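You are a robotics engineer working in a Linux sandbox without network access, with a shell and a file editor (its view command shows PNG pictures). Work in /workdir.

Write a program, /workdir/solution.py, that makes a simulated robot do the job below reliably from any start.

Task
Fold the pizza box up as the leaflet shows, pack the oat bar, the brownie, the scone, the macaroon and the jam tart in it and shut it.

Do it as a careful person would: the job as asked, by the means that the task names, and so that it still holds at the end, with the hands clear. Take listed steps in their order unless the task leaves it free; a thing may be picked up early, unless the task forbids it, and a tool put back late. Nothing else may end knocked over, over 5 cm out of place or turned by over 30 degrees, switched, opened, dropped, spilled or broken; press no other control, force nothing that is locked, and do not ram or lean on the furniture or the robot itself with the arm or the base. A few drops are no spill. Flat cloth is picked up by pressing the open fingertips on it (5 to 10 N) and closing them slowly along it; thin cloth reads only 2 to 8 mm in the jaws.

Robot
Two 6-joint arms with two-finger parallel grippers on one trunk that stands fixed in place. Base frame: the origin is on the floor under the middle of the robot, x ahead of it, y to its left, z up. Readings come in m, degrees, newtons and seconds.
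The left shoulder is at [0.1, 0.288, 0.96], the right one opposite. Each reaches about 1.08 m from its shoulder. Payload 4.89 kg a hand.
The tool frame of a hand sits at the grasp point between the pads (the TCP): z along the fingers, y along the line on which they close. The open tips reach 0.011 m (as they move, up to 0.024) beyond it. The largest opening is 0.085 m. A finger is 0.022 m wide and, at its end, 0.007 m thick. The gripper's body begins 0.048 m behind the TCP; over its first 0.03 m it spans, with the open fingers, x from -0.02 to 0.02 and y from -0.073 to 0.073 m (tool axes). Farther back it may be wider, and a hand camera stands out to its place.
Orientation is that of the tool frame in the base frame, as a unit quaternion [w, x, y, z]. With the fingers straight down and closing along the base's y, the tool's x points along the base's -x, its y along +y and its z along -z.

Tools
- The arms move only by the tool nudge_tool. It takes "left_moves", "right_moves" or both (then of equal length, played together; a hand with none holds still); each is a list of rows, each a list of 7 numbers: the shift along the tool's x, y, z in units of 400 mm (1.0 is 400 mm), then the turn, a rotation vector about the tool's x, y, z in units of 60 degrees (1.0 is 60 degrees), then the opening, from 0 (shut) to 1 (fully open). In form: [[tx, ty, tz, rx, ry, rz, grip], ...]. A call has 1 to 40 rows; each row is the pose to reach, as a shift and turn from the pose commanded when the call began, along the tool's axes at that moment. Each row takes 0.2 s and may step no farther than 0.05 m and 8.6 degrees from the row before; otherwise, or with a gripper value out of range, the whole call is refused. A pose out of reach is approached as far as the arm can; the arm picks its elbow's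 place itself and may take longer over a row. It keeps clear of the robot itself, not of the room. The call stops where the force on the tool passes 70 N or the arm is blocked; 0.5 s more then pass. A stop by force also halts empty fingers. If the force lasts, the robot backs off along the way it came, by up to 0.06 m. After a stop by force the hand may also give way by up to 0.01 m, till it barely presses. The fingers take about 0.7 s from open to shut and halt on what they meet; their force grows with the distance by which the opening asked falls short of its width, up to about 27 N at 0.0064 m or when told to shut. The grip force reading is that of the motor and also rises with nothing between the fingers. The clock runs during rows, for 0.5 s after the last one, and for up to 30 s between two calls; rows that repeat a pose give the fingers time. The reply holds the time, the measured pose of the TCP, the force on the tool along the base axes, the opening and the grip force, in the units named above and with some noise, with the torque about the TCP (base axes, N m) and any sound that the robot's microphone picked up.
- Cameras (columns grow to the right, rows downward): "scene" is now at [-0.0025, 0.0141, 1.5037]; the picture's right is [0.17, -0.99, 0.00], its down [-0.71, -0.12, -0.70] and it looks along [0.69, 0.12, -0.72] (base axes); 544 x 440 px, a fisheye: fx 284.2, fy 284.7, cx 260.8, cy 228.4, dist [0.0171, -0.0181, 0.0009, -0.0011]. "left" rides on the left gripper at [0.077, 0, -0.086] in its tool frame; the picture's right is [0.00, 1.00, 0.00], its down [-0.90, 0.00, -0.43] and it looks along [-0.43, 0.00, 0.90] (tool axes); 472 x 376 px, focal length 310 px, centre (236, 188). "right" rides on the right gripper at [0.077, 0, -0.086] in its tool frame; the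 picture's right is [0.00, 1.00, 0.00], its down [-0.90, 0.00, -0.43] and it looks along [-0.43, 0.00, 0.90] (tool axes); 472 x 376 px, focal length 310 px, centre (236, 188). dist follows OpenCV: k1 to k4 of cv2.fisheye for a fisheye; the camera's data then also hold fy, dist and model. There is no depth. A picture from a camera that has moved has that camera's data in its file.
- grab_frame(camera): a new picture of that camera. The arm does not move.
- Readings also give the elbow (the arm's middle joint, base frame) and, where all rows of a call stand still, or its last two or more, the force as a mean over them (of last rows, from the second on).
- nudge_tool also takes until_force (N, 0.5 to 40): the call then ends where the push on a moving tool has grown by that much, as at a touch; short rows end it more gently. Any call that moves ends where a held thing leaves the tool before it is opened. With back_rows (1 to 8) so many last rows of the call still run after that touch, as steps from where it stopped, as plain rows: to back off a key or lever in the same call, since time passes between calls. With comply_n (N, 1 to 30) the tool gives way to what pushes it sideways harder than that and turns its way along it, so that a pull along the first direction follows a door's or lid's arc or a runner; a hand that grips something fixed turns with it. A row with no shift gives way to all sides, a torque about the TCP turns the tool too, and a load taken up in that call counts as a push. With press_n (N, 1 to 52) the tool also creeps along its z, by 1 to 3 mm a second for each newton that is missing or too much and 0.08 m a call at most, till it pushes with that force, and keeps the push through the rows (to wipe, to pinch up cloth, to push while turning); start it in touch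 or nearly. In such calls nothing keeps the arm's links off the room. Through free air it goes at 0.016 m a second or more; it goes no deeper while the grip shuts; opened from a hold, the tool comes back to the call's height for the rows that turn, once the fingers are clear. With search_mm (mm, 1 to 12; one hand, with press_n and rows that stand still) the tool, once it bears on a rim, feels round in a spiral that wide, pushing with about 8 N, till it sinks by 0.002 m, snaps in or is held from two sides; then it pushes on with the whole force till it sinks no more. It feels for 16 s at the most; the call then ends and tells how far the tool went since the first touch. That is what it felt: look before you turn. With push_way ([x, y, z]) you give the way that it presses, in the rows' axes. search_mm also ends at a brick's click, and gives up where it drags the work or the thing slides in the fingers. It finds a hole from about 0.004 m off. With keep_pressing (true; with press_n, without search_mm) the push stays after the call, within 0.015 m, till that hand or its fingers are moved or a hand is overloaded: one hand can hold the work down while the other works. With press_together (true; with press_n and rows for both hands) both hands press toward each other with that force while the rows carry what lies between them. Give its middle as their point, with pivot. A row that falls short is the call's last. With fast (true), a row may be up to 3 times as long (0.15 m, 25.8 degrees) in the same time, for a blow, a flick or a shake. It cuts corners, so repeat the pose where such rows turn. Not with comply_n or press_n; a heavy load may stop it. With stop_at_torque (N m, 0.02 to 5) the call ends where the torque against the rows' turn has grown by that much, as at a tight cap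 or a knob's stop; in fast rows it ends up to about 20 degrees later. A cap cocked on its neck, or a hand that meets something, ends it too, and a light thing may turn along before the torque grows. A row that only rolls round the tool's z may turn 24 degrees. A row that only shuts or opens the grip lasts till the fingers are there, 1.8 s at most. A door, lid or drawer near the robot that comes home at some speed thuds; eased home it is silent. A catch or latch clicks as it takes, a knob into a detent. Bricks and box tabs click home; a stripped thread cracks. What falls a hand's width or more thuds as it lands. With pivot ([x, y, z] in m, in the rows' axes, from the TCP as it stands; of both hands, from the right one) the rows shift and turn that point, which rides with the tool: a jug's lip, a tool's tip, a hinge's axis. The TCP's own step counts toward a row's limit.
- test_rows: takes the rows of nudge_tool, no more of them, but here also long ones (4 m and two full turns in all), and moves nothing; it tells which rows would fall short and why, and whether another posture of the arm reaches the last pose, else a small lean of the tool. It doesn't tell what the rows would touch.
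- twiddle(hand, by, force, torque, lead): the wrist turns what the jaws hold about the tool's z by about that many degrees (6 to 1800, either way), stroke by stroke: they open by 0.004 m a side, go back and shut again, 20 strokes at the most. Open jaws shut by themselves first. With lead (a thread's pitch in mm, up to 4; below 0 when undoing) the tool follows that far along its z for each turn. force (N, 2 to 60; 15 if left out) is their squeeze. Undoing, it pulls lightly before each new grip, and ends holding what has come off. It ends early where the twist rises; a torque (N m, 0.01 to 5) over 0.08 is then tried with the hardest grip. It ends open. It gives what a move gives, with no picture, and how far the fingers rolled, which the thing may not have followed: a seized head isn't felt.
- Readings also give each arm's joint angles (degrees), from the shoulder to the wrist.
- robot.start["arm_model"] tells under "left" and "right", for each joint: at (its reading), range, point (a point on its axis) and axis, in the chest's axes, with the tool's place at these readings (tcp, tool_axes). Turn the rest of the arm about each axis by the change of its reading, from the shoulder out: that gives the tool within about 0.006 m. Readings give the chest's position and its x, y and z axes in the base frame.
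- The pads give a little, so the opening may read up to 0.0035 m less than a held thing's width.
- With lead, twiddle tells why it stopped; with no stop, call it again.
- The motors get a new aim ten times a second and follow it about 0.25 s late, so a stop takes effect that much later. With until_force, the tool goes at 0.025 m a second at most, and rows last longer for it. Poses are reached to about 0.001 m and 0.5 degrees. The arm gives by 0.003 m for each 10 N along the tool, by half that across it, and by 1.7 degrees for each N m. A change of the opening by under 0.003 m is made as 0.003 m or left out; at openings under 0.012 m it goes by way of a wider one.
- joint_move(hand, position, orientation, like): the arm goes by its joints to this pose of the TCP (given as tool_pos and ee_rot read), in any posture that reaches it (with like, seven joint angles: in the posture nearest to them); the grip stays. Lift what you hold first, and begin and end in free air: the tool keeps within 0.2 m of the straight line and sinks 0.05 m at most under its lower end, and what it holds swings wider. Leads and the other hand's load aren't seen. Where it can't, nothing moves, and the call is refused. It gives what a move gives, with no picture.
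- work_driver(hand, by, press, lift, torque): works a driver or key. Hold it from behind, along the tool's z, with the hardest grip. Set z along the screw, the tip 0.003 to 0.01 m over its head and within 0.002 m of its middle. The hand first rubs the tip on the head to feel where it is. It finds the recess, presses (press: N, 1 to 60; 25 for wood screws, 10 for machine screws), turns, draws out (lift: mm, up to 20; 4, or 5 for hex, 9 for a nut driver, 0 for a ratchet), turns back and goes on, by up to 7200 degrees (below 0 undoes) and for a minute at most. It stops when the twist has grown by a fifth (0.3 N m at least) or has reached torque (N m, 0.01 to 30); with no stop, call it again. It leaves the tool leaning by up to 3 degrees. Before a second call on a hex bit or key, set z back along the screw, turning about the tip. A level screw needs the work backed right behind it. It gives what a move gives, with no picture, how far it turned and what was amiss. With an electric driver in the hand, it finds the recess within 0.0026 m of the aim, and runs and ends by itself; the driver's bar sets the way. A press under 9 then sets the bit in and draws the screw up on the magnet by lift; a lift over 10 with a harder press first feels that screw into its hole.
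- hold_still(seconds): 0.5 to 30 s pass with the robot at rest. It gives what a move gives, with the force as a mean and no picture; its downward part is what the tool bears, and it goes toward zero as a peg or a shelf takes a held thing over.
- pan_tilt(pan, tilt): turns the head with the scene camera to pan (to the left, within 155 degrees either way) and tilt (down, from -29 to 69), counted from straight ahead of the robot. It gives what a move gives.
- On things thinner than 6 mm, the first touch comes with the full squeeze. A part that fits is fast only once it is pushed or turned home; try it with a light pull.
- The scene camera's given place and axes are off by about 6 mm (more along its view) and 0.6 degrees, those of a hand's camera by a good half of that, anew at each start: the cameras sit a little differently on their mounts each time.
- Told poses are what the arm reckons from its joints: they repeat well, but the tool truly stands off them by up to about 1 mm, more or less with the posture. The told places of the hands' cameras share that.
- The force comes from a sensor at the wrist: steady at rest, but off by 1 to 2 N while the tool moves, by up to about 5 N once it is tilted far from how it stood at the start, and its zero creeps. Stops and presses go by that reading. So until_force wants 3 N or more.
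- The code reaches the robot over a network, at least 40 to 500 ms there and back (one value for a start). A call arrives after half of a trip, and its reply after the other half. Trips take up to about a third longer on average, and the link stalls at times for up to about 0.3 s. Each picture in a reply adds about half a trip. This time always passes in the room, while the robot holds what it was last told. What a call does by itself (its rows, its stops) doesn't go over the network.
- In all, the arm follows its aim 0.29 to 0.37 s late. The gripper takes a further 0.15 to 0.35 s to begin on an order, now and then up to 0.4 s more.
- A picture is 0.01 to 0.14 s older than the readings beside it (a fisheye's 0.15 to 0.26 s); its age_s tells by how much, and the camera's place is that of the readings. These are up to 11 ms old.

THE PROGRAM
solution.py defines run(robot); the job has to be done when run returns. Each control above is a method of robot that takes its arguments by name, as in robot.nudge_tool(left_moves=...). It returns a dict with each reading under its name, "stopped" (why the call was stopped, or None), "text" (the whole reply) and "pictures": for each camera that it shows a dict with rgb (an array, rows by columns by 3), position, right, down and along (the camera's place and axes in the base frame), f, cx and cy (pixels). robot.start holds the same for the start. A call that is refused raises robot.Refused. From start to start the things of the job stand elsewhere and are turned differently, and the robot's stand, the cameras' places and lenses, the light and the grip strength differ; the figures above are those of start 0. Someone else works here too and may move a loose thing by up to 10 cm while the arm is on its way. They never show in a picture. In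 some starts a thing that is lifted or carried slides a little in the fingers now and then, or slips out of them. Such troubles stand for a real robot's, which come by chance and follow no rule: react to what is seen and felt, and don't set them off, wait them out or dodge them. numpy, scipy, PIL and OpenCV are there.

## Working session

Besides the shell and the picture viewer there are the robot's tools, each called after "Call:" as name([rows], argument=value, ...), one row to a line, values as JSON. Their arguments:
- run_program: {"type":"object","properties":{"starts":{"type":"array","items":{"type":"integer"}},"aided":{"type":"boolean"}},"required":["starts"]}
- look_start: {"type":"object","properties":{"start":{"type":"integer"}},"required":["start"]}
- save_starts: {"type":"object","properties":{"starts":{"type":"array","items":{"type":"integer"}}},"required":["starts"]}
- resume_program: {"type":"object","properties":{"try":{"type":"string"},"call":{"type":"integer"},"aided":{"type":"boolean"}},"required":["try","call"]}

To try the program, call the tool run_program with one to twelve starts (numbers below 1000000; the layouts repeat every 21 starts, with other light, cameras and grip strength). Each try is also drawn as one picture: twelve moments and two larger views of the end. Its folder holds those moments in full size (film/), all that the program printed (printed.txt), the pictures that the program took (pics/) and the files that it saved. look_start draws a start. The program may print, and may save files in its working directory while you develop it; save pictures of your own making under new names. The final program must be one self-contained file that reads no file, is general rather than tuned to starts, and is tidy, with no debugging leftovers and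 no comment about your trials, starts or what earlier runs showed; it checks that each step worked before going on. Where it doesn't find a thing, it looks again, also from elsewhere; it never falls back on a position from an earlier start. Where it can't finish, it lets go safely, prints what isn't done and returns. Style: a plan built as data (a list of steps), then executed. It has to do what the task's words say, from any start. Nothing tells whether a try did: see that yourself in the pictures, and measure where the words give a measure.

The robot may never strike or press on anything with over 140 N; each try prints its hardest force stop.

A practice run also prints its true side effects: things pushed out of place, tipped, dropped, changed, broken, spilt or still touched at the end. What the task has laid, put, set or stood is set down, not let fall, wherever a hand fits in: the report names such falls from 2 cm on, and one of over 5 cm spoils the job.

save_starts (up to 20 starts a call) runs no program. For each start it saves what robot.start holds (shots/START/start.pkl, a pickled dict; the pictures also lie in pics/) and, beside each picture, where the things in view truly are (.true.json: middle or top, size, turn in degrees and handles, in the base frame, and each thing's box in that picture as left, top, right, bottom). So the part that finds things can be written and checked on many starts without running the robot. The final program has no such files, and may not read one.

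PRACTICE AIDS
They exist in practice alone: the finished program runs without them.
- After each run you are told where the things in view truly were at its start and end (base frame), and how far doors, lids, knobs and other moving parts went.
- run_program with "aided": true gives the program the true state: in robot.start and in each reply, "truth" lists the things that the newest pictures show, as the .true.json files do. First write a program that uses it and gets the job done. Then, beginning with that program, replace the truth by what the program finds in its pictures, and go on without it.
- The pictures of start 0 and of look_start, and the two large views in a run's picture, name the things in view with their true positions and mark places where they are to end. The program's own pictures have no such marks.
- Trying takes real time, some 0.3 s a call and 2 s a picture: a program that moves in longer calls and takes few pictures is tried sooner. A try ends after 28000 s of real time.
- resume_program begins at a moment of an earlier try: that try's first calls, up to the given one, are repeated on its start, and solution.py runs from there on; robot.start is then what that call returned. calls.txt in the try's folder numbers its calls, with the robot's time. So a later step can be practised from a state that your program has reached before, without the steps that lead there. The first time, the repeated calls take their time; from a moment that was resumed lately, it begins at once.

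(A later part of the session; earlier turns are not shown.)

```bash
cd /workdir; cat src/c_motion.py
```

```text
# ---------------------------------------------------------------- keeping clear

ROOMY = 0.02
CLEAR = 0.1                                   # height over the table at which a hand is free to travel
HIGH = 1.24                                   # height at which a hand hides nothing from the head
CAMERA_PLACE = np.array([0.077, 0, -0.086])
CAMERA_AXES = np.stack([Y, unit([-0.9, 0, -0.43]), unit([-0.43, 0, 0.9])], 1)


class Option(NamedTuple):
    """One way to do a stroke: the hand, the choices made, their cost and the poses that the hand passes."""
    hand: str
    choice: tuple
    cost: float
    poses: list


def sweep(hand, poses):
    """The arm's balls at each pose; None if one is out of reach or the wrist would pass its limit."""
    rolls = []
    for pose in poses:
        rolls.append(roll_of(hand, pose))
        if rolls[-1] is None:
            return None
    if np.abs(np.unwrap(rolls, period=360)).max() > ROLL_LIMIT:
        return None
    return [balls(hand, pose) for pose in poses]


class Cell:
    """The robot together with what it knows of the table and the things on it."""

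    def __init__(self, robot):
        self.rig = Rig(robot)
        self.mounts = {camera: np.zeros(6) for camera in (*HANDS, "scene")}
        self.table = None
        self.fixtures = {}         # blocks that must not be touched
        self.carton = None
        self.fresh = False         # whether the carton has been held, and left alone, since it was last seen
        self.holder = None         # the hand that presses the carton down
        self.pastries = {}
        self.packed = {}

    @property
    def top(self):
        return self.table.corner[2]

    def room_gap(self, body, blocks=()):
        top = self.table.block((0, 0, -0.1), (self.table.depth, self.table.length, 0))
        return min(block_gap(body[FINGER_BALLS:], [top]), block_gap(body, [*self.fixtures.values(), *blocks]))

    def body(self, hand):
        pose = self.rig.aim[hand]
        for back in np.arange(0, 0.2, 0.01):
            body = balls(hand, pose.shifted(back * unit(SHOULDER[hand] - pose.p)))
            if body is not None:
                return body
        return hand_balls(pose.grip) * [0, 0, 0, 1] + [*pose.p, 0.1]

    # Routes

    def blend(self, hand, start, goal, vias):
        """Poses from start to goal by way of (share of the turn, place) points; None if out of reach."""
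        rolls = [roll_of(hand, start), roll_of(hand, goal)]
        if rolls[0] is None:
            rolls[0] = MIRROR[hand] * self.rig.reading[hand + "_joint angles"][-1]
        tilt = math.degrees(math.acos(np.clip(start.R[:, 2] @ goal.R[:, 2], -1, 1)))
        stops, poses = [(0.0, start.p), *vias, (1.0, goal.p)], []
        for (t0, p0), (t1, p1) in zip(stops, stops[1:]):
            count = math.ceil(max(np.linalg.norm(p1 - p0) / 0.035,
                                  (t1 - t0) * math.hypot(tilt, rolls[1] - rolls[0]) / 7, 1))
            for k in np.arange(1, count + 1) / count:
                t = t0 + (t1 - t0) * k
                poses.append(rolled_pose(hand, p0 + (p1 - p0) * k, unit(start.R[:, 2] * (1 - t) + goal.R[:, 2] * t),
                                         rolls[0] * (1 - t) + rolls[1] * t, goal.grip))
                if poses[-1] is None:
                    return None
        return poses

    def route(self, hand, goal):
        """The shortest way found that keeps clear of everything."""
        start, other, blocks = self.rig.aim[hand], self.body(OTHER[hand]), self.carton.blocks()

        def gap(pose):
            body = balls(hand, pose)
            if body is None:
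                return ROOMY
            return min(self.room_gap(body, blocks), ball_gap(body, other), body[:FINGER_BALLS, 2].min() - self.top - 0.02)

        wanted = min(ROOMY, gap(start) - 0.003, gap(goal) - 0.003)
        home = level(SHOULDER[hand] - (start.p + goal.p) / 2)
        chance, best, best_gap = np.random.default_rng(0), None, -1.0
        for size in (0, *np.linspace(0.03, 0.3, 300)):
            shares = np.sort(chance.choice([0, 0, 0.25, 0.5, 0.75, 1, 1], chance.integers(1, 4) if size else 0))
            vias = [(chance.choice([t, 0.5]) if len(shares) == 1 else t, start.p + (goal.p - start.p) * t
                     + size * (chance.uniform(0, 1) * Z + chance.uniform(-0.1, 1) * home
                               + chance.uniform(-1, 1) * cross(Z, home))) for t in shares]
            poses = self.blend(hand, start, goal, vias)
            if poses is None:
                continue
            least = 1.0
            for k in chance.permutation(len(poses)):
                least = min(least, gap(poses[k]))
                if least < min(best_gap, wanted):
                    break
            if least >= wanted:
                return poses
            if least > best_gap:
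                best, best_gap = poses, least
        return best if best_gap > 0.006 else None

    def travel(self, hand, goal):
        if hand == self.holder:
            self.let_go()
        self.rig.settle(hand)
        poses = self.route(hand, goal)
        if poses is None and self.park(OTHER[hand]):
            poses = self.route(hand, goal)
        if poses is None:
            raise Failed(f"there is no free way for the {hand} hand")
        self.rig.move(hand, poses, step=0.045)
        self.rig.settle(hand)

    def park(self, hand, avoid=None, height=HIGH):
        """Take a hand back toward its shoulder, clear of the balls to avoid."""
        if hand == self.holder:
            self.let_go()
        self.rig.settle(hand)
        now = self.rig.aim[hand]
        avoid = self.body(OTHER[hand]) if avoid is None else np.vstack([avoid, self.body(OTHER[hand])])
        roll, places = np.clip(roll_of(hand, now) or 0, -120, 120), []
        for bearing in range(-75, 46, 15):
            p = SHOULDER[hand] + 0.38 * swing(X, Y, bearing)[0]
            pose = rolled_pose(hand, np.array([p[0], p[1], height]), -Z, roll, now.grip)
            body = balls(hand, pose)
            places.append((2 * min(self.room_gap(body), 0.05) + min(ball_gap(body, avoid), 0.15)
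                           - 0.0003 * abs(bearing - math.degrees(math.asin(self.table.inward[1]))), pose))
        for _, pose in sorted(places, key=lambda place: -place[0])[:2]:
            poses = self.route(hand, pose)
            if poses:
                self.rig.move(hand, poses, step=0.045)
                return True
        return False

    def make_way(self, hand, swept):
        """Clear the other hand out of the balls that this one will sweep."""
        if self.holder != OTHER[hand] and ball_gap(swept, self.body(OTHER[hand])) < 2 * ROOMY:
            self.park(OTHER[hand], swept, self.top + 0.3)

    def rise(self, hand):
        self.rig.shift(hand, max(self.top + CLEAR + 0.002 - self.rig.aim[hand].p[2], 0) * Z, step=0.03)

    def rank(self, options, blocks):
        """The options that can be done, best first, each with its score and the balls that it sweeps."""
        ranked = []
        for option in options:
            bodies = sweep(option.hand, option.poses)
            if bodies is not None:
                gap = min(self.room_gap(body, blocks) for body in bodies)
                if gap > 0.001:
                    ranked.append((min(gap, ROOMY) - option.cost, option, np.vstack(bodies)))
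        return sorted(ranked, key=lambda entry: -entry[0])

    def options(self, stroke, choices, hands=HANDS):
        """stroke(carton, *choice) gives a cost and poses."""
        made = [(choice, *stroke(self.carton, *choice)) for choice in itertools.product(*choices)]
        return [Option(hand, *entry) for hand in hands for entry in made]

    # Looking

    def view(self, camera):
        picture = self.rig.robot.grab_frame(camera=camera)["pictures"][camera]
        return View(camera, picture, np.vstack([self.body(hand) for hand in HANDS]), self.mounts[camera])

    def foresee(self, hand, pose):
        """The view that a hand would have from a pose."""
        right, down, along = (pose.R @ CAMERA_AXES).T
        picture = {**self.rig.robot.start["pictures"][hand], "position": pose.p + pose.R @ CAMERA_PLACE,
                   "right": right, "down": down, "along": along}
        arms = [balls(hand, pose), *([self.body(self.holder)] if self.holder else [])]
        return View(hand, picture, np.vstack(arms), np.zeros(6))

    def viewpoints(self, hands, target, distance, slant=0):
        """Poses that point a hand's camera at a target, about slant degrees off the vertical; the best first."""
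        options = []
        for hand, (lean, veer), roll in itertools.product(
                hands, [(0, 0), *itertools.product((18, 36), (0, -50, 50))], range(0, 360, 30)):
            home = level(SHOULDER[hand] - target)
            R = axes(leaning(turn(Z, veer) @ home, lean), turn(Z, roll) @ home)
            along = R @ CAMERA_AXES[:, 2]
            pose = Pose(target - distance * along - R @ CAMERA_PLACE, R, 1.0)
            cost = 0.0004 * abs(math.degrees(math.acos(-along[2])) - slant) + 0.0001 * lean
            effort = 0.00004 * degrees_between(R, self.rig.aim[hand].R) + 0.01 * np.linalg.norm(pose.p - self.rig.aim[hand].p)
            options.append(Option(hand, (), cost + effort, [pose]))
        return [(score, option, body) for score, option, body in self.rank(options, self.carton.blocks())
                if score + option.cost > 0.012 and (not self.holder or ball_gap(body, self.body(self.holder)) > ROOMY)]

    def telling(self, carton, view, marks):
        """Which marks have bare table behind them and run across the carton, and which run along it."""
        points, edge, _ = mark_places(carton, marks)
        behind = view.place + (points - view.place) * ((self.top - view.place[2]) / (points[:, 2:] - view.place[2]))
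        depth, along, _ = self.table.local(behind).T
        bare = (depth > 0.015) & (along > 0.015) & (along < self.table.length - 0.015)
        for centre, R, half, rounding in self.fixtures.values():
            bare &= (np.abs((behind - centre) @ R)[:, :2] > half[:2] + rounding + 0.008).any(1)
        across = np.abs(edge @ carton.x) > 0.6
        return bare & across, bare & ~across

    def best_views(self, hands, focus, slant=0):
        """Viewpoints sorted by how much of the carton's contour they show."""
        rated = []
        for score, option, body in self.viewpoints(hands, self.carton.at(*focus), 0.33, slant)[:24]:
            view = self.foresee(option.hand, option.poses[0])
            across, along = self.telling(self.carton, view, contour(self.carton, view))
            rated.append((score + 0.0008 * min(across.sum(), 40) + 0.0005 * min(along.sum(), 60), option, body))
        return sorted(rated, key=lambda entry: -entry[0])

    def agrees(self, carton, matches, loose=()):
        """Whether the marks that must show were found, leaving out the panels whose angles are in doubt."""
        for view, marks, hits in matches:
            firm = ~np.isin(marks[:, 0], [list(PANELS).index(n) for name in loose for n in with_children(name)])
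            for expected in self.telling(carton, view, marks):
                if hits[expected & firm].sum() < 0.5 * (expected & firm).sum() - 3:
                    return False
        return True

    def fit(self, view, watch):
        """Fit the carton to a view; watch gives panels with other angles that they may have. Returns whether it fits."""
        play = {name: 3.0 for name, angle in self.carton.angles.items() if angle} | dict.fromkeys(watch, 7.0)
        best = (-1.0, None, None)
        for angles in [{}, *({name: angle} for name, others in watch.items() for angle in others)]:
            carton, matches = fit_carton(self.carton.folded(angles), [view], play)
            found = expected = 1
            for _, marks, hits in matches:
                bare = np.logical_or(*self.telling(carton, view, marks))
                found, expected = found + hits[bare].sum(), expected + bare.sum()
            if found / expected > best[0] + 0.04:
                best = (found / expected, carton, matches)
            if best[0] > 0.88:
                break
        _, carton, matches = best
        if not self.agrees(carton, matches, watch):
            return False
        self.carton = self.carton.placed(carton.centre, carton.yaw).folded({name: carton.angles[name] for name in watch})
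        return True

    def look(self, hands=HANDS, focus=(0, 0), watch=None, slant=0):
        """Take a hand's camera over the carton and bring the carton's place and the watched angles up to date."""
        tried = []
        for _, option, body in self.best_views([hand for hand in hands if hand != self.holder], focus, slant):
            if any(degrees_between(R, option.poses[0].R) < 40 for R in tried):
                continue
            tried.append(option.poses[0].R)
            self.make_way(option.hand, body)
            self.travel(option.hand, option.poses[0])
            if self.fit(self.view(option.hand), watch or {}):
                self.fresh = bool(self.holder)
                return
            if len(tried) == 2:
                break
        raise Failed("the carton is not seen where it should be")

    def glance(self, hand):
        """Make sure, from where a hand is, that the carton has not been moved since the last look."""
        view = self.view(hand)
        carton, matches = fit_carton(self.carton, [view], {n: 3.0 for n, angle in self.carton.angles.items() if angle})
        if not self.agrees(carton, matches) or np.linalg.norm(carton.centre - self.carton.centre) > 0.008:
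            raise Failed("the carton has been moved")

    # Sharing the work between the hands

    def alone(self, stroke, choices, blocks):
        """Choose a one-handed stroke, clear the other hand out of its way and go to its first pose."""
        self.let_go()
        ranked = self.rank(self.options(stroke, choices), blocks)
        if not ranked:
            raise Failed("it is out of reach")
        _, option, swept = ranked[0]
        self.make_way(option.hand, swept)
        self.travel(option.hand, option.poses[0])
        return option

    def holds(self, hand, spots):
        """Ways to press the carton down with two fingertips at one of the spots."""
        for k, spot in enumerate(spots):
            point = self.carton.at(*spot, CARD)
            if self.table.local(point)[0] < 0.035:
                continue
            home = level(SHOULDER[hand] - point)
            for veer, lean, flip in itertools.product(range(-80, 81, 20), (12, 25, 35, 43), (1, -1)):
                toward = turn(Z, veer) @ home
                R = axes(leaning(toward, lean), flip * toward)
                p = point - R[:, 2] * tip_depth(0.5)
                p[2] = point[2] + tip_reach(R, -Z, 0.5)
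                pose = Pose(p, R, 0.5)
                yield Option(hand, (), 0.001 * k + 0.00005 * abs(lean - 25), [pose.shifted(0.085 * Z), pose])

    def team(self, options, spots, moving, states):
        """Choose a stroke and a hold that keep clear of each other, and of the carton in the states that it passes."""
        passed = [block for state in states for block in self.carton.folded(state).blocks()]
        strokes = self.rank(options, self.carton.blocks(without=moving))
        best = (-1.0, None, None, None)
        for hand in HANDS:
            own = [stroke for stroke in strokes if stroke[1].hand == hand][:14]
            if not own:
                continue
            holds = self.rank(self.holds(OTHER[hand], spots), passed)[:120]
            if self.holder == OTHER[hand] and any(np.linalg.norm(self.carton.at(*spot) - self.held_at()) < 0.025
                                                  for spot in spots):
                body = self.body(self.holder)
                if block_gap(body, passed) > 0.004:
                    holds.insert(0, (min(block_gap(body, passed), ROOMY) + 0.012, None, body))
            for (score, option, swept), (hold_score, hold, body) in itertools.product(own, holds):
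                if score + hold_score + 1.5 * ROOMY > best[0]:
                    gap = ball_gap(swept, body)
                    total = score + hold_score + 1.5 * min(gap, ROOMY)
                    if gap > 0.006 and total > best[0]:
                        best = (total, option, hold, body)
        if best[1] is None:
            raise Failed("the hands cannot both get at it")
        return best[1:]

    def hold(self, option, body):
        self.let_go()
        self.make_way(option.hand, body)
        self.travel(option.hand, option.poses[0])
        if self.rig.move(option.hand, [option.poses[1].shifted(0.004 * Z)], step=0.005, until_force=8):
            raise Failed("something is under the holding hand")
        self.holder = option.hand
        self.rig.press(self.holder, 40, keep_pressing=True)

    def together(self, stroke, choices, spots, moving, states, watch=None):
        """Choose as team does, press the carton down, look at it and go to the stroke's first pose."""
        for _ in range(3):
            before = self.carton
            option, hold, body = self.team(self.options(stroke, choices), spots, moving, states)
            if hold:
                self.hold(hold, body)
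            elif self.rig.force(self.holder)[2] < 25:
                self.rig.press(self.holder, 40, keep_pressing=True)
            if not self.fresh:
                self.look([option.hand], focus=(0, np.clip(spots[0][1], -0.16, 0)), watch=watch)
            if np.linalg.norm(self.carton.centre - before.centre) < 0.006 and abs(self.carton.yaw - before.yaw) < 2:
                poses = stroke(self.carton, *option.choice)[1]
                self.travel(option.hand, poses[0])
                if self.holder:
                    self.fresh = False
                    return option.hand, option.choice, poses
        raise Failed("the carton does not stay where it is held")

    def held_at(self):
        pose = self.rig.aim[self.holder]
        return pose.p + pose.R[:, 2] * tip_depth(pose.grip)

    def let_go(self):
        hand, self.holder, self.fresh = self.holder, None, False
        if hand:
            self.rig.shift(hand, 0.035 * Z, step=0.012)
            self.rig.settle(hand)
            self.rise(hand)


# ---------------------------------------------------------------- getting one's bearings

def head_view(cell, point):
    cell.rig.take(cell.rig.robot.pan_tilt(pan=math.degrees(math.atan2(point[1], point[0])), tilt=45))
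    cell.rig.wait(0.6)
    return cell.view("scene")


def measure_room(cell, view):
    """The table, and what stands on it and may stand round it."""
    table = cell.table = find_table(view, cell.carton)
    length, depth = table.length, table.depth
    cell.fixtures = {
        "left wall": table.block((-1.5, length + 0.035, -0.7), (1, length + 0.5, 1.2)),
        "right wall": table.block((-1.5, -0.5, -0.7), (1, -0.09, 1.2)),
        "right post": table.block((-0.05, -0.5, -0.7), (1, 0, 1.2)),
        "back wall": table.block((depth, -0.5, -0.7), (1, length + 0.5, 1.2)),
        "leaflet": find_leaflet(view, cell.carton, table),
        "board": find_board(view, cell.carton, table),
    }


def feel_table(cell):
    """The table's height, from a touch on the carton's base."""
    def stroke(carton, veer, lean, flip):
        toward = turn(Z, veer) @ -carton.x
        R = axes(leaning(toward, lean), flip * toward)
        pose = Pose(carton.at(0, 0, CARD) + Z * tip_reach(R, -Z), R)
        return 0.0004 * lean, [pose.shifted(0.08 * Z), pose.shifted(0.012 * Z)]

    hand, _, _, poses = cell.alone(stroke, [(0, -60, 60), (0, 15, 30), (1, -1)], [])
    cell.rig.move(hand, poses[1:], step=0.02)
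    if not cell.rig.shift(hand, -0.024 * Z, step=0.001, until_force=4):
        raise Failed("the table was not felt")
    height = cell.rig.tip_height(hand) - CARD
    cell.rise(hand)
    return height


def survey(cell):
    """Find the blank and the room with the head, then the blank's exact place and the cameras' with both hands."""
    for hand in HANDS:
        cell.rig.shift(hand, (HIGH - cell.rig.aim[hand].p[2]) * Z)
    found = []
    for pan in (-15, 25, -55, 60):
        ahead = Carton(0.7 * swing(X, Y, pan)[0] + TABLE_HEIGHT * Z, 0)
        found.append(search_carton(head_view(cell, ahead.centre), ahead, 0.45, np.arange(-180, 180, 5)))
        if found[-1][0] > 0.09:
            break
    guess = max(found, key=lambda entry: entry[0])[1]
    views = [head_view(cell, guess.centre)]
    score, guess = search_carton(views[0], guess, 0.15, np.arange(-180, 180, 5))
    if score < 0.06:
        raise Failed("the blank was not found")
    cell.carton = fit_carton(guess, views, {})[0]
    measure_room(cell, views[0])
    for hand in sorted(HANDS, key=lambda hand: np.linalg.norm(SHOULDER[hand] - cell.carton.centre)):
        choices, taken = cell.best_views([hand], (0, -0.02), slant=15), []
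        for _ in range(min(3, len(choices))):
            _, option, body = max(choices, key=lambda entry: entry[0] + 0.0005 * min(
                [degrees_between(R, entry[1].poses[0].R) for R in taken] + [130]))
            taken.append(option.poses[0].R)
            cell.make_way(hand, body)
            cell.travel(hand, option.poses[0])
            views.append(cell.view(hand))
    cell.carton, matches = fit_carton(cell.carton, views, {}, cell.mounts, height_play=0.01)
    measure_room(cell, views[0])
    if not cell.agrees(cell.carton, matches[1:]):
        raise Failed("the views of the blank do not agree")
    centre = np.array([*cell.carton.centre[:2], feel_table(cell)])
    cell.carton = fit_carton(cell.carton.placed(centre, cell.carton.yaw), views, {}, cell.mounts)[0]
    measure_room(cell, views[0])


def find_again(cell):
    """Lift both hands out of the head's view, search for the carton and look at it closely."""
    for hand in HANDS:
        cell.park(hand)
    view = head_view(cell, cell.carton.centre)
    score, guess = search_carton(view, cell.carton, 0.16, np.arange(-40, 41, 4))
    if score > 0.05:
        cell.carton = guess.placed(fit_carton(guess, [view], {})[0].centre, guess.yaw)
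    cell.look()
```

```bash
cd /workdir; cat src/d_fold.py src/e_lid.py
```

```text
# ---------------------------------------------------------------- folding the tray

GIVE = 0.00036     # how far the arm yields sideways, in m for each N
KEEPS = 0.59       # the share of a fold that stays once the card has sprung back
FLIPS = (1, -1)


def finger_axes(out, outward, sideways, flip):
    """Tool axes that turn the shut fingers' narrow side toward a crease, and their cost."""
    z = -Z - out * math.tan(math.radians(outward)) - cross(Z, out) * math.tan(math.radians(sideways))
    return axes(z, flip * out), 0.0004 * abs(outward) + 0.0003 * abs(sideways)


def lift_edge(cell, name, alongs, spots, to=55):
    """Pry a flat panel off the table: push on its edge toward the crease and take it up by friction."""
    rig, length = cell.rig, PANELS[name].length

    def stroke(carton, along, *lean):
        crease, out, _ = carton.crease(name, along)
        R, cost = finger_axes(out, *lean)
        sideways = cross(Z, out)
        edge = crease + out * length - Z * CARD / 2 - sideways * (R[:, 2] @ sideways) * tip_depth(0)
        pose = Pose(edge + out * tip_reach(R, -out) + Z * tip_reach(R, -Z), R)
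        return 2 * cost + 0.001 * alongs.index(along), [
            pose.shifted(0.01 * out + 0.08 * Z), pose.shifted(0.01 * out), pose.shifted(length * (swing(out, Z, to)[0] - out))]

    hand, _, poses = cell.together(stroke, [alongs, (0, -8, 5), (0, -12, 12, -24, 24, -34, 34), FLIPS], spots,
                                   with_children(name), [{name: to}])
    out = cell.carton.crease(name)[1]
    rig.move(hand, [poses[1].shifted(0.004 * Z)], step=0.025)
    if rig.shift(hand, -0.007 * Z, step=0.001, until_force=4):
        rig.shift(hand, 0.0004 * Z, dwell=1)
    else:
        rig.shift(hand, 0.0035 * Z, dwell=1)
    idle = rig.force(hand)
    if not rig.shift(hand, -0.018 * out, step=0.001, until_force=4):
        raise Failed(f"the edge of the {name} was not felt")
    push = 0.0
    for _ in range(3):
        if push < 15:
            rig.shift(hand, -out * (17 - max(push, 3)) * GIVE * 1.1, step=0.002, dwell=2)
            push = (rig.force(hand) - idle) @ out
    start = rig.aim[hand]
    radius = length - (rig.place(hand) - start.p) @ out
    rig.move(hand, [start.shifted(radius * (swing(out, Z, a)[0] - out)) for a in np.arange(3, to + 1, 3)], dwell=1)
    borne = (rig.force(hand) - idle) @ swing(out, Z, to)[0]
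    note("lifted", name, hand, round(push, 1), round(borne, 1))
    rig.shift(hand, 0.03 * out + 0.005 * Z, step=0.02)
    cell.rise(hand)
    if borne < 3:
        raise Failed(f"the {name} did not come up with the finger")
    cell.carton = cell.carton.folded({name: 20})


def behind_panel(R, crease, out, length, angle, lap, table):
    """The pose in which the shut fingers bear on the outer face of a panel that stands at this angle."""
    away, face = swing(out, Z, angle)
    up, along = -R[:, 2], cross(Z, out)
    up = unit(up - along * (up @ along))
    point = crease + length * away - face * CARD / 2 - lap * (up if up @ face > 0 else away)
    corners = tip_corners(R)
    p = point - corners[np.argmax(corners @ (face - out if angle < 90 else face))]
    p -= along * ((p + R[:, 2] * tip_depth(0) - crease) @ along)
    p[2] = max(p[2], table + CARD / 2 + tip_reach(R, -Z))
    return Pose(p, R)


def push_over(cell, name, alongs, spots, to):
    """Push a lifted panel well past the upright and keep it there, so that it springs back to about upright."""
    rig, begin = cell.rig, np.clip(cell.carton.angles[name] - 12, 8, 45)

    def arc(carton, along, R, angles):
        crease, out, _ = carton.crease(name, along)
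        return [behind_panel(R, crease, out, PANELS[name].length, a, 0.01, cell.top) for a in angles]

    def stroke(carton, along, *lean):
        out = carton.crease(name)[1]
        R, cost = finger_axes(out, *lean)
        poses = arc(carton, along, R, (begin, 60, 90, 115, to))
        first = poses[0].shifted(0.008 * out)
        return cost + 0.001 * alongs.index(along), [first.shifted(0.075 * Z), first, *poses, poses[2].shifted(0.05 * Z)]

    hand, (along, *_), poses = cell.together(stroke, [alongs, (0, -12, 15, 28), (0, -15, 15, -28, 28), FLIPS], spots,
                                             with_children(name), [{name: a} for a in (60, 90, 115, to)])
    idle = rig.force(hand)
    rig.move(hand, [poses[1], *arc(cell.carton, along, poses[0].R, np.arange(to, begin, -5)[::-1])], step=0.02, dwell=1)
    borne = np.linalg.norm(rig.force(hand) - idle)
    note("pushed", name, hand, round(borne, 1))
    probe(cell)
    rig.wait(9)
    rig.move(hand, arc(cell.carton, along, poses[0].R, np.arange(to, 69, -8)), step=0.025)
    cell.rise(hand)
    cell.carton = cell.carton.folded({name: KEEPS * (to - 4) if borne > 1.8 else 0})


def fold_up(cell, name, alongs, spots, to):
    """Fold a panel that lies on the table up to about a right angle."""
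    for extra in (0, 4, 6):
        if cell.carton.angles[name] < 12:
            lift_edge(cell, name, alongs, spots)
        push_over(cell, name, alongs, spots, to + extra)
        cell.look(focus=(0, np.clip(spots[0][1], -0.16, 0)), watch={name: (68, 50, 20, 0)})
        if cell.carton.angles[name] > KEEPS * to - 8:
            return
    raise Failed(f"the {name} does not stay up")


def fold_ear(cell, name, spots, to):
    """Pinch an ear from above and turn it about its crease."""
    rig, side, now = cell.rig, PANELS[name].parent, cell.carton.angles[name]

    def pinch(carton, angle, flip, grip=0.0, over=0.0):
        upright = carton.folded({side: np.clip(carton.angles[side], 86, 89.5)})
        crease, out, inner = upright.crease(name)
        up, away = upright.plate(side)[2], swing(out, inner, angle)[0]
        return Pose(crease + 0.038 * away + (0.013 + tip_depth(0) + over) * up, axes(-up, flip * away), grip)

    def stroke(carton, flip):
        return 0.0, [pinch(carton, now, flip, 0.55, 0.045), pinch(carton, now, flip, 0.55),
                     *(pinch(carton, a, flip) for a in (45, 80, 115, to)), pinch(carton, 92, flip, 0.25, 0.045)]

    hand, (flip,), poses = cell.together(stroke, [FLIPS], spots, with_children(side), [{name: a} for a in (now, 90, to)])
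    if rig.move(hand, [poses[1]], step=0.005, until_force=6):
        raise Failed(f"the fingers came down on the {name}")
    rig.grip(hand, 0)
    if not 0.001 < rig.width(hand) < 0.006:
        raise Failed(f"the {name} is not between the fingers")
    rig.move(hand, [pinch(cell.carton, a, flip) for a in np.linspace(now, to, 20)])
    note("ear", name, hand, rig.width(hand), rig.force(hand))
    probe(cell)
    rig.wait(9)
    held = 0.001 < rig.width(hand) < 0.006
    rig.move(hand, [pinch(cell.carton, a, flip) for a in np.linspace(to, 92, 9)])
    rig.grip(hand, 0.25)
    rig.move(hand, [poses[-1]], step=0.025)
    if not held:
        raise Failed(f"the {name} slipped out of the fingers")
    cell.carton = cell.carton.folded({name: KEEPS * to})


def wall_state(wall, roll):
    return {"front wall": wall, "wall top": roll / 3, "inner wall": roll * 2 / 3}


FRONT = [*with_children("front wall"), "near front ear", "far front ear"]


def raise_front(cell, spots):
    """Get under the inner wall, stand the front wall up against the ears and start the roll."""
    rig = cell.rig
    states = [(0, 16), (10, 20), (20, 22), (35, 24), (50, 25), (65, 25), (80, 25), (90, 30), (91, 50), (91, 70), (91, 90)]
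    if cell.carton.angles["inner wall"] < 12:
        lift_edge(cell, "inner wall", (0,), spots)

    def arc(carton, R):
        return [behind_panel(R, carton.folded(wall_state(wall, roll)).crease("inner wall")[0], carton.y,
                             PANELS["inner wall"].length, wall + roll, 0.012, cell.top) for wall, roll in states]

    def stroke(carton, outward, *lean):
        R, cost = finger_axes(carton.y, outward, *lean)
        poses = arc(carton, R)
        first = poses[0].shifted(0.012 * carton.y)
        return cost - 0.0008 * outward, [first.shifted(0.08 * Z), first, *poses[::2], poses[-1].shifted(0.06 * Z)]

    hand, _, poses = cell.together(stroke, [(22, 10), (0, -15, 15, -28, 28), FLIPS], spots, FRONT,
                                   [wall_state(*state) for state in states[::3]])
    way, idle = arc(cell.carton, poses[0].R), rig.force(hand)
    rig.move(hand, [poses[1]], step=0.025)
    rig.move(hand, way, step=0.006, dwell=1)
    borne = np.linalg.norm(rig.force(hand) - idle)
    note("front", hand, round(borne, 1))
    probe(cell)
    rig.move(hand, [*way[-2:3:-1], way[4].shifted(0.02 * cell.carton.y + 0.03 * Z)], step=0.02)
    cell.rise(hand)
    if borne < 2:
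        raise Failed("the front wall was not felt")
    cell.carton = cell.carton.folded(wall_state(49, 36))


def top_press(carton, x, lean, back, roll):
    """A push down on the top of the front wall with the shut fingertips."""
    R = axes(turn(carton.x, back) @ leaning(carton.x, lean), turn(Z, roll) @ carton.y)
    corners = tip_corners(R)
    lowest = corners[corners[:, 2] < corners[:, 2].min() + 0.004].mean(0)
    pose = Pose(carton.at(x, 0.092, 0.05) - lowest * [1, 1, 0] + Z * tip_reach(R, -Z), R)
    return 0.0001 * abs(lean) + 0.0004 * abs(back) + 0.002 * (roll % 180 > 0), [pose.shifted(0.05 * Z), pose]


def roll_wall(cell, spots):
    """Roll the inner wall over with one finger while the other backs the front wall, squeeze it and click it home."""
    rig, wide = cell.rig, 0.47

    def astride(carton, R, x, y, z, grip):
        """Fingers on both sides of the front wall, the outer pad at y and the tips at height z."""
        tips = carton.at(x, y - grip * STROKE / 2, z)
        return Pose(tips - carton.x * (R[:, 2] @ carton.x) * tip_depth(grip) + Z * tip_reach(R, -Z, grip), R, grip)

    def on_inner_wall(carton, R, x, wall, roll):
        point, _, away, face = carton.folded(wall_state(wall, roll)).plate("inner wall")
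        touch = point + 0.032 * away - face * CARD / 2 - carton.centre
        return astride(carton, R, x, touch @ carton.y + 0.007 + wide * STROKE, touch[2], wide)

    def presses(hand, pinch):
        """The other hand's pushes on the wall's top that keep clear of this hand's pinch."""
        body = balls(hand, pinch)
        gaps = [(score, option, ball_gap(swept, body)) for score, option, swept in tops[OTHER[hand]]]
        return sorted(((score + 1.5 * min(gap, ROOMY), option) for score, option, gap in gaps if gap > 0.005),
                      key=lambda entry: -entry[0])

    def stroke(carton, x, lean, flip):
        R = axes(leaning(carton.x, lean), flip * carton.x)
        first = on_inner_wall(carton, R, x, 45, 40).shifted(0.01 * carton.y)
        pinch = astride(carton, R, x, 0.099, 0.013, 0.14)
        helped = [presses(hand, pinch) for hand in HANDS if roll_of(hand, pinch) is not None]
        cost = 0.0005 * abs(lean) - min((found[0][0] if found else -1 for found in helped), default=-1)
        return cost, [first.shifted(0.03 * Z), first, on_inner_wall(carton, R, x, 90, 70),
                      astride(carton, R, x, 0.0995, 0.026, wide), pinch]

    places = [x for x in (-0.07, -0.048, 0.048, 0.07) if cell.table.local(cell.carton.at(x, 0.09))[0] > 0.005]
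    tops = {hand: cell.rank(cell.options(top_press, [places, (0, -15, 15, -28, 28, -40, 40), (0, -10, 10), (0, 90, 180, 270)],
                                         [hand]), []) for hand in HANDS}
    hand, (x, _, _), poses = cell.together(stroke, [(0.04, 0.02, -0.02), (0, -12, 12), FLIPS], spots, FRONT,
                                           [wall_state(90, 90)])
    carton, R, helpers = cell.carton, poses[0].R, presses(hand, poses[-1])
    if not helpers:
        raise Failed("the other hand cannot get at the wall's top")
    rig.move(hand, [poses[1], *(on_inner_wall(carton, R, x, *s) for s in ((55, 50), (70, 55), (85, 60), (90, 70)))], step=0.008)
    rig.move(hand, [astride(carton, R, x, 0.0995, z, wide) for z in (0.055, 0.026)], step=0.003, dwell=2)
    rig.move(hand, [astride(carton, R, x, 0.099, 0.026, grip) for grip in np.linspace(wide, 0.14, 22)], dwell=4)
    rig.move(hand, [poses[-1]], step=0.004)
    rig.grip(hand, 0)
    note("rolled", hand, x, rig.width(hand), rig.force(hand))
    probe(cell)
    cell.carton = carton.folded(wall_state(90, 180))
    try:
        if not 0.007 < rig.width(hand) < 0.012:
            raise Failed("the inner wall did not roll over")
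        click_home(cell, hand, helpers[0][1].choice)
    except Failed:
        cell.carton = carton.folded(wall_state(51, 100))
        raise
    finally:
        rig.grip(hand, 0.4)
        cell.rise(hand)
    walls = ("near side", "far side", "near front ear", "far front ear", *with_children("front wall"))
    cell.carton = carton.folded(dict.fromkeys(walls, 90.0))


def click_home(cell, pinching, choice):
    """Push the top of the pinched front wall down until its tabs are in their slots."""
    rig, hand, clicks = cell.rig, OTHER[pinching], cell.rig.clicks
    above, pose = top_press(cell.carton, *choice)[1]
    cell.let_go()
    way = cell.route(hand, above)
    if way is None:
        raise Failed("there is no free way to the wall's top")
    rig.move(hand, way)
    rig.settle(hand)
    rig.move(hand, [pose.shifted(0.008 * Z)], step=0.02)
    for grip, newtons in ((0, 30), (0, 50), (0.125, 52), (0.125, 15), (0, 52), (0.125, 52)):
        rig.grip(pinching, grip, dwell=2)
        rig.press(hand, newtons, keep_pressing=True)
        note("top", grip, newtons, rig.place(hand)[2] - pose.p[2], rig.width(pinching), rig.clicks - clicks)
        if rig.clicks >= clicks + 2:
            break
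    probe(cell)
    rig.shift(hand, 0.05 * Z, step=0.015)
    if rig.clicks < clicks + 2:
        raise Failed("the tabs did not click home")


# ---------------------------------------------------------------- moving the carton and working its lid

def slide(cell, name, depth, nose, middle):
    """Pinch an upright wall and slide the carton square to the table, its base's middle this far from the edge.
    It goes to the place midway between the arms, plus middle, as far as nose keeps it off the board."""
    rig, table = cell.rig, cell.table
    cell.let_go()
    cell.look()
    start = cell.carton
    centre, R, half, _ = cell.fixtures["board"]
    board = table.local(centre + (grid(np.zeros(3), X, (1, 1), 0.05) * half) @ R.T).reshape(-1, 3)
    room = board[board[:, 0] < depth + 0.2, 1].min(initial=table.length) - nose
    along = min(room, middle - (table.corner + depth * table.inward)[1] / table.R[1, 1])
    yaw = start.yaw + math.degrees(math.atan2(table.inward @ start.y, table.inward @ start.x))

    def way_by(aside):
        stops = [start.centre, table.corner + table.R @ (depth, min(along, table.local(start.centre)[1]) - aside, 0),
                 table.corner + table.R @ (depth, along, 0)]
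        turned = [start.placed(stops[0] + (stops[1] - stops[0]) * t, start.yaw + (yaw - start.yaw) * t)
                  for t in np.linspace(0, 1, 5)]
        return turned + [start.placed(stops[2], yaw)]

    def board_gap(carton):
        return block_gap(np.c_[mark_places(carton, MARKS)[0], np.zeros(len(MARKS))], [cell.fixtures["board"]])

    way = max((way_by(aside) for aside in (0, 0.02, 0.04, 0.06)), key=lambda way: min(0.015, *map(board_gap, way[1:])))

    def pinch(carton, along, lean, flip):
        point, sideways, away, face = carton.plate(name)
        R = axes(-swing(away, sideways, lean)[0], flip * sideways)
        point = point + along * sideways + 0.03 * away + (0.0035 if name == "front wall" else 0) * face
        return Pose(point - R[:, 2] * tip_depth(0), R)

    def stroke(_, along, lean, flip):
        grasps = [pinch(carton, along, lean, flip) for carton in way]
        return 0.0002 * abs(lean) + 0.05 * abs(along), [grasps[0].shifted(0.06 * Z).opened(0.5), grasps[0].opened(0.5),
                                                         *grasps, grasps[-1].shifted(0.06 * Z).opened(0.4)]

    hand, _, _, poses = cell.alone(stroke, [(0, -0.04, 0.04), (0, -15, 15, -30, 30), FLIPS], [])
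    cell.glance(hand)
    if rig.move(hand, poses[1:2], step=0.005, until_force=5):
        raise Failed(f"the fingers came down on the {name}")
    rig.grip(hand, 0)
    if not 0.001 < rig.width(hand) < 0.012:
        raise Failed(f"the {name} is not between the fingers")
    rig.move(hand, poses[2:-1], step=0.012)
    rig.grip(hand, 0.4)
    rig.move(hand, poses[-1:], step=0.025)
    cell.carton = way[-1]
    cell.look()
    if abs(table.local(cell.carton.centre)[0] - depth) > 0.008 or abs(cell.carton.yaw - yaw) > 3:
        raise Failed("the carton did not come along")


def lid_state(total):
    return {"back wall": min(total, 90), "lid": max(total - 90, 0)}


def raise_lid(cell, spots, seconds):
    """Reach under the lid where it overhangs the table and swing it up with the back wall."""
    rig = cell.rig
    width = 0.087 if cell.carton.angles["near wing"] > 45 else 0.117

    def under(carton, R, total):
        point, _, away, face = carton.folded(lid_state(total)).plate("lid")
        tips = point + 0.03 * away - carton.x * width - face * CARD / 2 + R[:, 2] * 0.012
        across = unit(cross(away, R[:, 2]))
        across *= np.sign(across @ face)
        return Pose(tips - across * tip_reach(R, across) - R[:, 2] * tip_depth(0), R)

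    def stroke(carton, veer, lean, roll):
        z = leaning(turn(Z, veer) @ -carton.x, lean)
        arc = [under(carton, axes(z, turn(z, roll) @ Z), total) for total in (0, 25, 50, 75, 90)]
        beside = arc[0].shifted(-0.008 * Z - 0.045 * carton.x)
        return 0.0001 * abs(veer) + 0.003 * (roll % 180 > 0), [beside.shifted(0.09 * Z), beside, arc[0].shifted(-0.008 * Z),
                                                               *arc, arc[2].shifted(-0.05 * carton.x)]

    hand, _, poses = cell.together(stroke, [(0, -20, 20, 40), (55, 65), (0, 90, 180, 270)], spots,
                                   with_children("back wall"), [lid_state(total) for total in (50, 75, 92)])
    arc = [under(cell.carton, poses[0].R, total) for total in np.arange(0, 91, 5)]
    rig.move(hand, poses[1:3], step=0.015)
    rig.move(hand, arc, dwell=1)
    note("raised", hand, rig.force(hand))
    probe(cell)
    rig.wait(seconds)
    rig.move(hand, [*arc[:7:-1], arc[8].shifted(-0.05 * cell.carton.x)])
    cell.rise(hand)
    cell.carton = cell.carton.folded({"back wall": 38})
    cell.look(focus=(0, -0.08), watch={"back wall": (31, 45, 24, 52, 12, 0)})
    if cell.carton.angles["back wall"] < 18:
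        raise Failed("the back wall did not stay up")


def lay_lid(cell, spots):
    """Lay the lid back on the table, which backs it while its wings and flap are folded."""
    begin = cell.carton.angles["back wall"] + 12

    def stroke(carton, x, sideways, flip):
        R, cost = finger_axes(-carton.y, 0, sideways, flip)
        poses = []
        for total in np.linspace(begin, 0, 8):
            point, _, away, face = carton.folded(lid_state(total)).plate("lid")
            touch = point + 0.02 * away + x * carton.x + face * CARD / 2 + 0.011 * carton.y
            poses.append(Pose(touch - carton.x * (R[:, 2] @ carton.x) * tip_depth(0) + Z * tip_reach(R, -Z), R))
        return cost + 0.02 * abs(x), [poses[0].shifted(0.04 * Z), *poses]

    hand, _, poses = cell.together(stroke, [(0, 0.04), (0, -15, 15), FLIPS], spots, with_children("back wall"),
                                   [lid_state(begin - 12)])
    cell.rig.move(hand, poses[1:], step=0.01)
    cell.rig.wait(4)
    note("laid", hand, cell.rig.force(hand))
    cell.rise(hand)
    cell.carton = cell.carton.folded({"back wall": 0})
    cell.look(focus=(0, -0.12), watch={"back wall": (6, 13, 24, 38)})
    if cell.carton.angles["back wall"] > 12:
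        raise Failed("the lid did not stay down")
    cell.carton = cell.carton.folded({"back wall": 0})


def swing_lid(cell):
    """One hand bears on the front wall and guides the flap, the other swings the lid over from behind its crease."""
    rig = cell.rig
    cell.look(focus=(0, -0.02), watch={"back wall": (31, 45, 52)})
    carton = cell.carton
    begin = carton.angles["back wall"] + carton.angles["lid"] - 8

    def behind(veer, x, flip, total):
        point, _, away, face = carton.folded(lid_state(total)).plate("lid")
        toward = turn(Z, veer) @ -carton.y
        R = axes(leaning(toward, np.interp(total, (60, 150), (66, 30))), flip * toward)
        corners = tip_corners(R)
        p = point + 0.05 * away - face * CARD / 2 - corners[np.argmax(corners @ face)]
        return Pose(p + carton.x * (x - (p + R[:, 2] * tip_depth(0) - carton.centre) @ carton.x), R)

    def push(_, veer, x, flip):
        arc = [behind(veer, x, flip, total) for total in np.linspace(begin, 180, 6)]
        return 0.0001 * abs(veer) + 0.05 * abs(x), [arc[0].shifted(-0.04 * carton.y), *arc]

    def guide(_, x, sideways, flip):
        z = unit(leaning(carton.y, 26) + carton.x * math.tan(math.radians(sideways)))
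        R = axes(z, flip * carton.y)
        pose = Pose(carton.at(x, 0.098, 0.053) - 0.002 * flip * R[:, 0] - z * tip_depth(0) + Z * 0.007 * abs(R[2, 1]), R)
        return 0.0002 * abs(sideways) + 0.05 * abs(x), [pose.shifted(0.05 * Z), pose]

    passed = [block for total in (140, 155, 168) for block in carton.folded(lid_state(total)).blocks([*FRONT, "flap"])]
    pushes = cell.rank(cell.options(push, [(0, -20, 20, -35, 35, -50), (0, -0.04, 0.04), FLIPS]), [])
    guides = cell.rank(cell.options(guide, [(0, -0.04, 0.04), (0, 15, -15, 28), FLIPS]), passed)
    pairs = [(a[0] + b[0] + 1.5 * min(ball_gap(a[2], b[2]), ROOMY), a[1], b[1], b[2])
             for a, b in itertools.product(pushes, guides) if a[1].hand != b[1].hand and ball_gap(a[2], b[2]) > 0.005]
    if not pairs:
        raise Failed("the hands cannot both get at the lid")
    _, pusher, hood, body = max(pairs, key=lambda pair: pair[0])
    cell.make_way(hood.hand, body)
    cell.travel(hood.hand, hood.poses[0])
    cell.glance(hood.hand)
    rig.move(hood.hand, [hood.poses[1].shifted(0.003 * Z)], step=0.02)
    rig.press(hood.hand, 22, keep_pressing=True)
    note("hood", hood.hand, rig.place(hood.hand) - hood.poses[1].p)
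    if abs(rig.place(hood.hand)[2] - hood.poses[1].p[2] + 0.002) > 0.004:
        raise Failed("the guiding hand missed the front wall")
    way = cell.route(pusher.hand, pusher.poses[0])
    if way is None:
        raise Failed("there is no free way to the lid")
    rig.move(pusher.hand, way)
    rig.settle(pusher.hand)
    rig.move(pusher.hand, [behind(*pusher.choice, total) for total in np.arange(172, begin, -3)[::-1]], dwell=1)
    note("swung", rig.force(pusher.hand))
    probe(cell)
    aim = rig.aim[hood.hand]
    rig.move(hood.hand, [aim.shifted(0.01 * (Z + carton.y)), aim.shifted(0.05 * (Z + carton.y))], step=0.01)
    rig.move(pusher.hand, [behind(*pusher.choice, total) for total in (175, 178, 181)], dwell=1)
    probe(cell)
    rig.wait(9)
    rig.shift(pusher.hand, 0.06 * Z, step=0.015)
    cell.carton = carton.folded({"back wall": 90, "lid": 90, "near wing": 88, "far wing": 88})


def shut_lid(cell):
    swing_lid(cell)
    cell.look(watch={"lid": (82, 72, 60, 50)}, slant=40)
    if cell.carton.angles["lid"] < 85:
        raise Failed("the lid did not stay shut")


def clear_hands(cell):
    for hand in HANDS:
        if not cell.park(hand, height=cell.top + 0.3):
            raise Failed(f"the {hand} hand has no free way back")
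```

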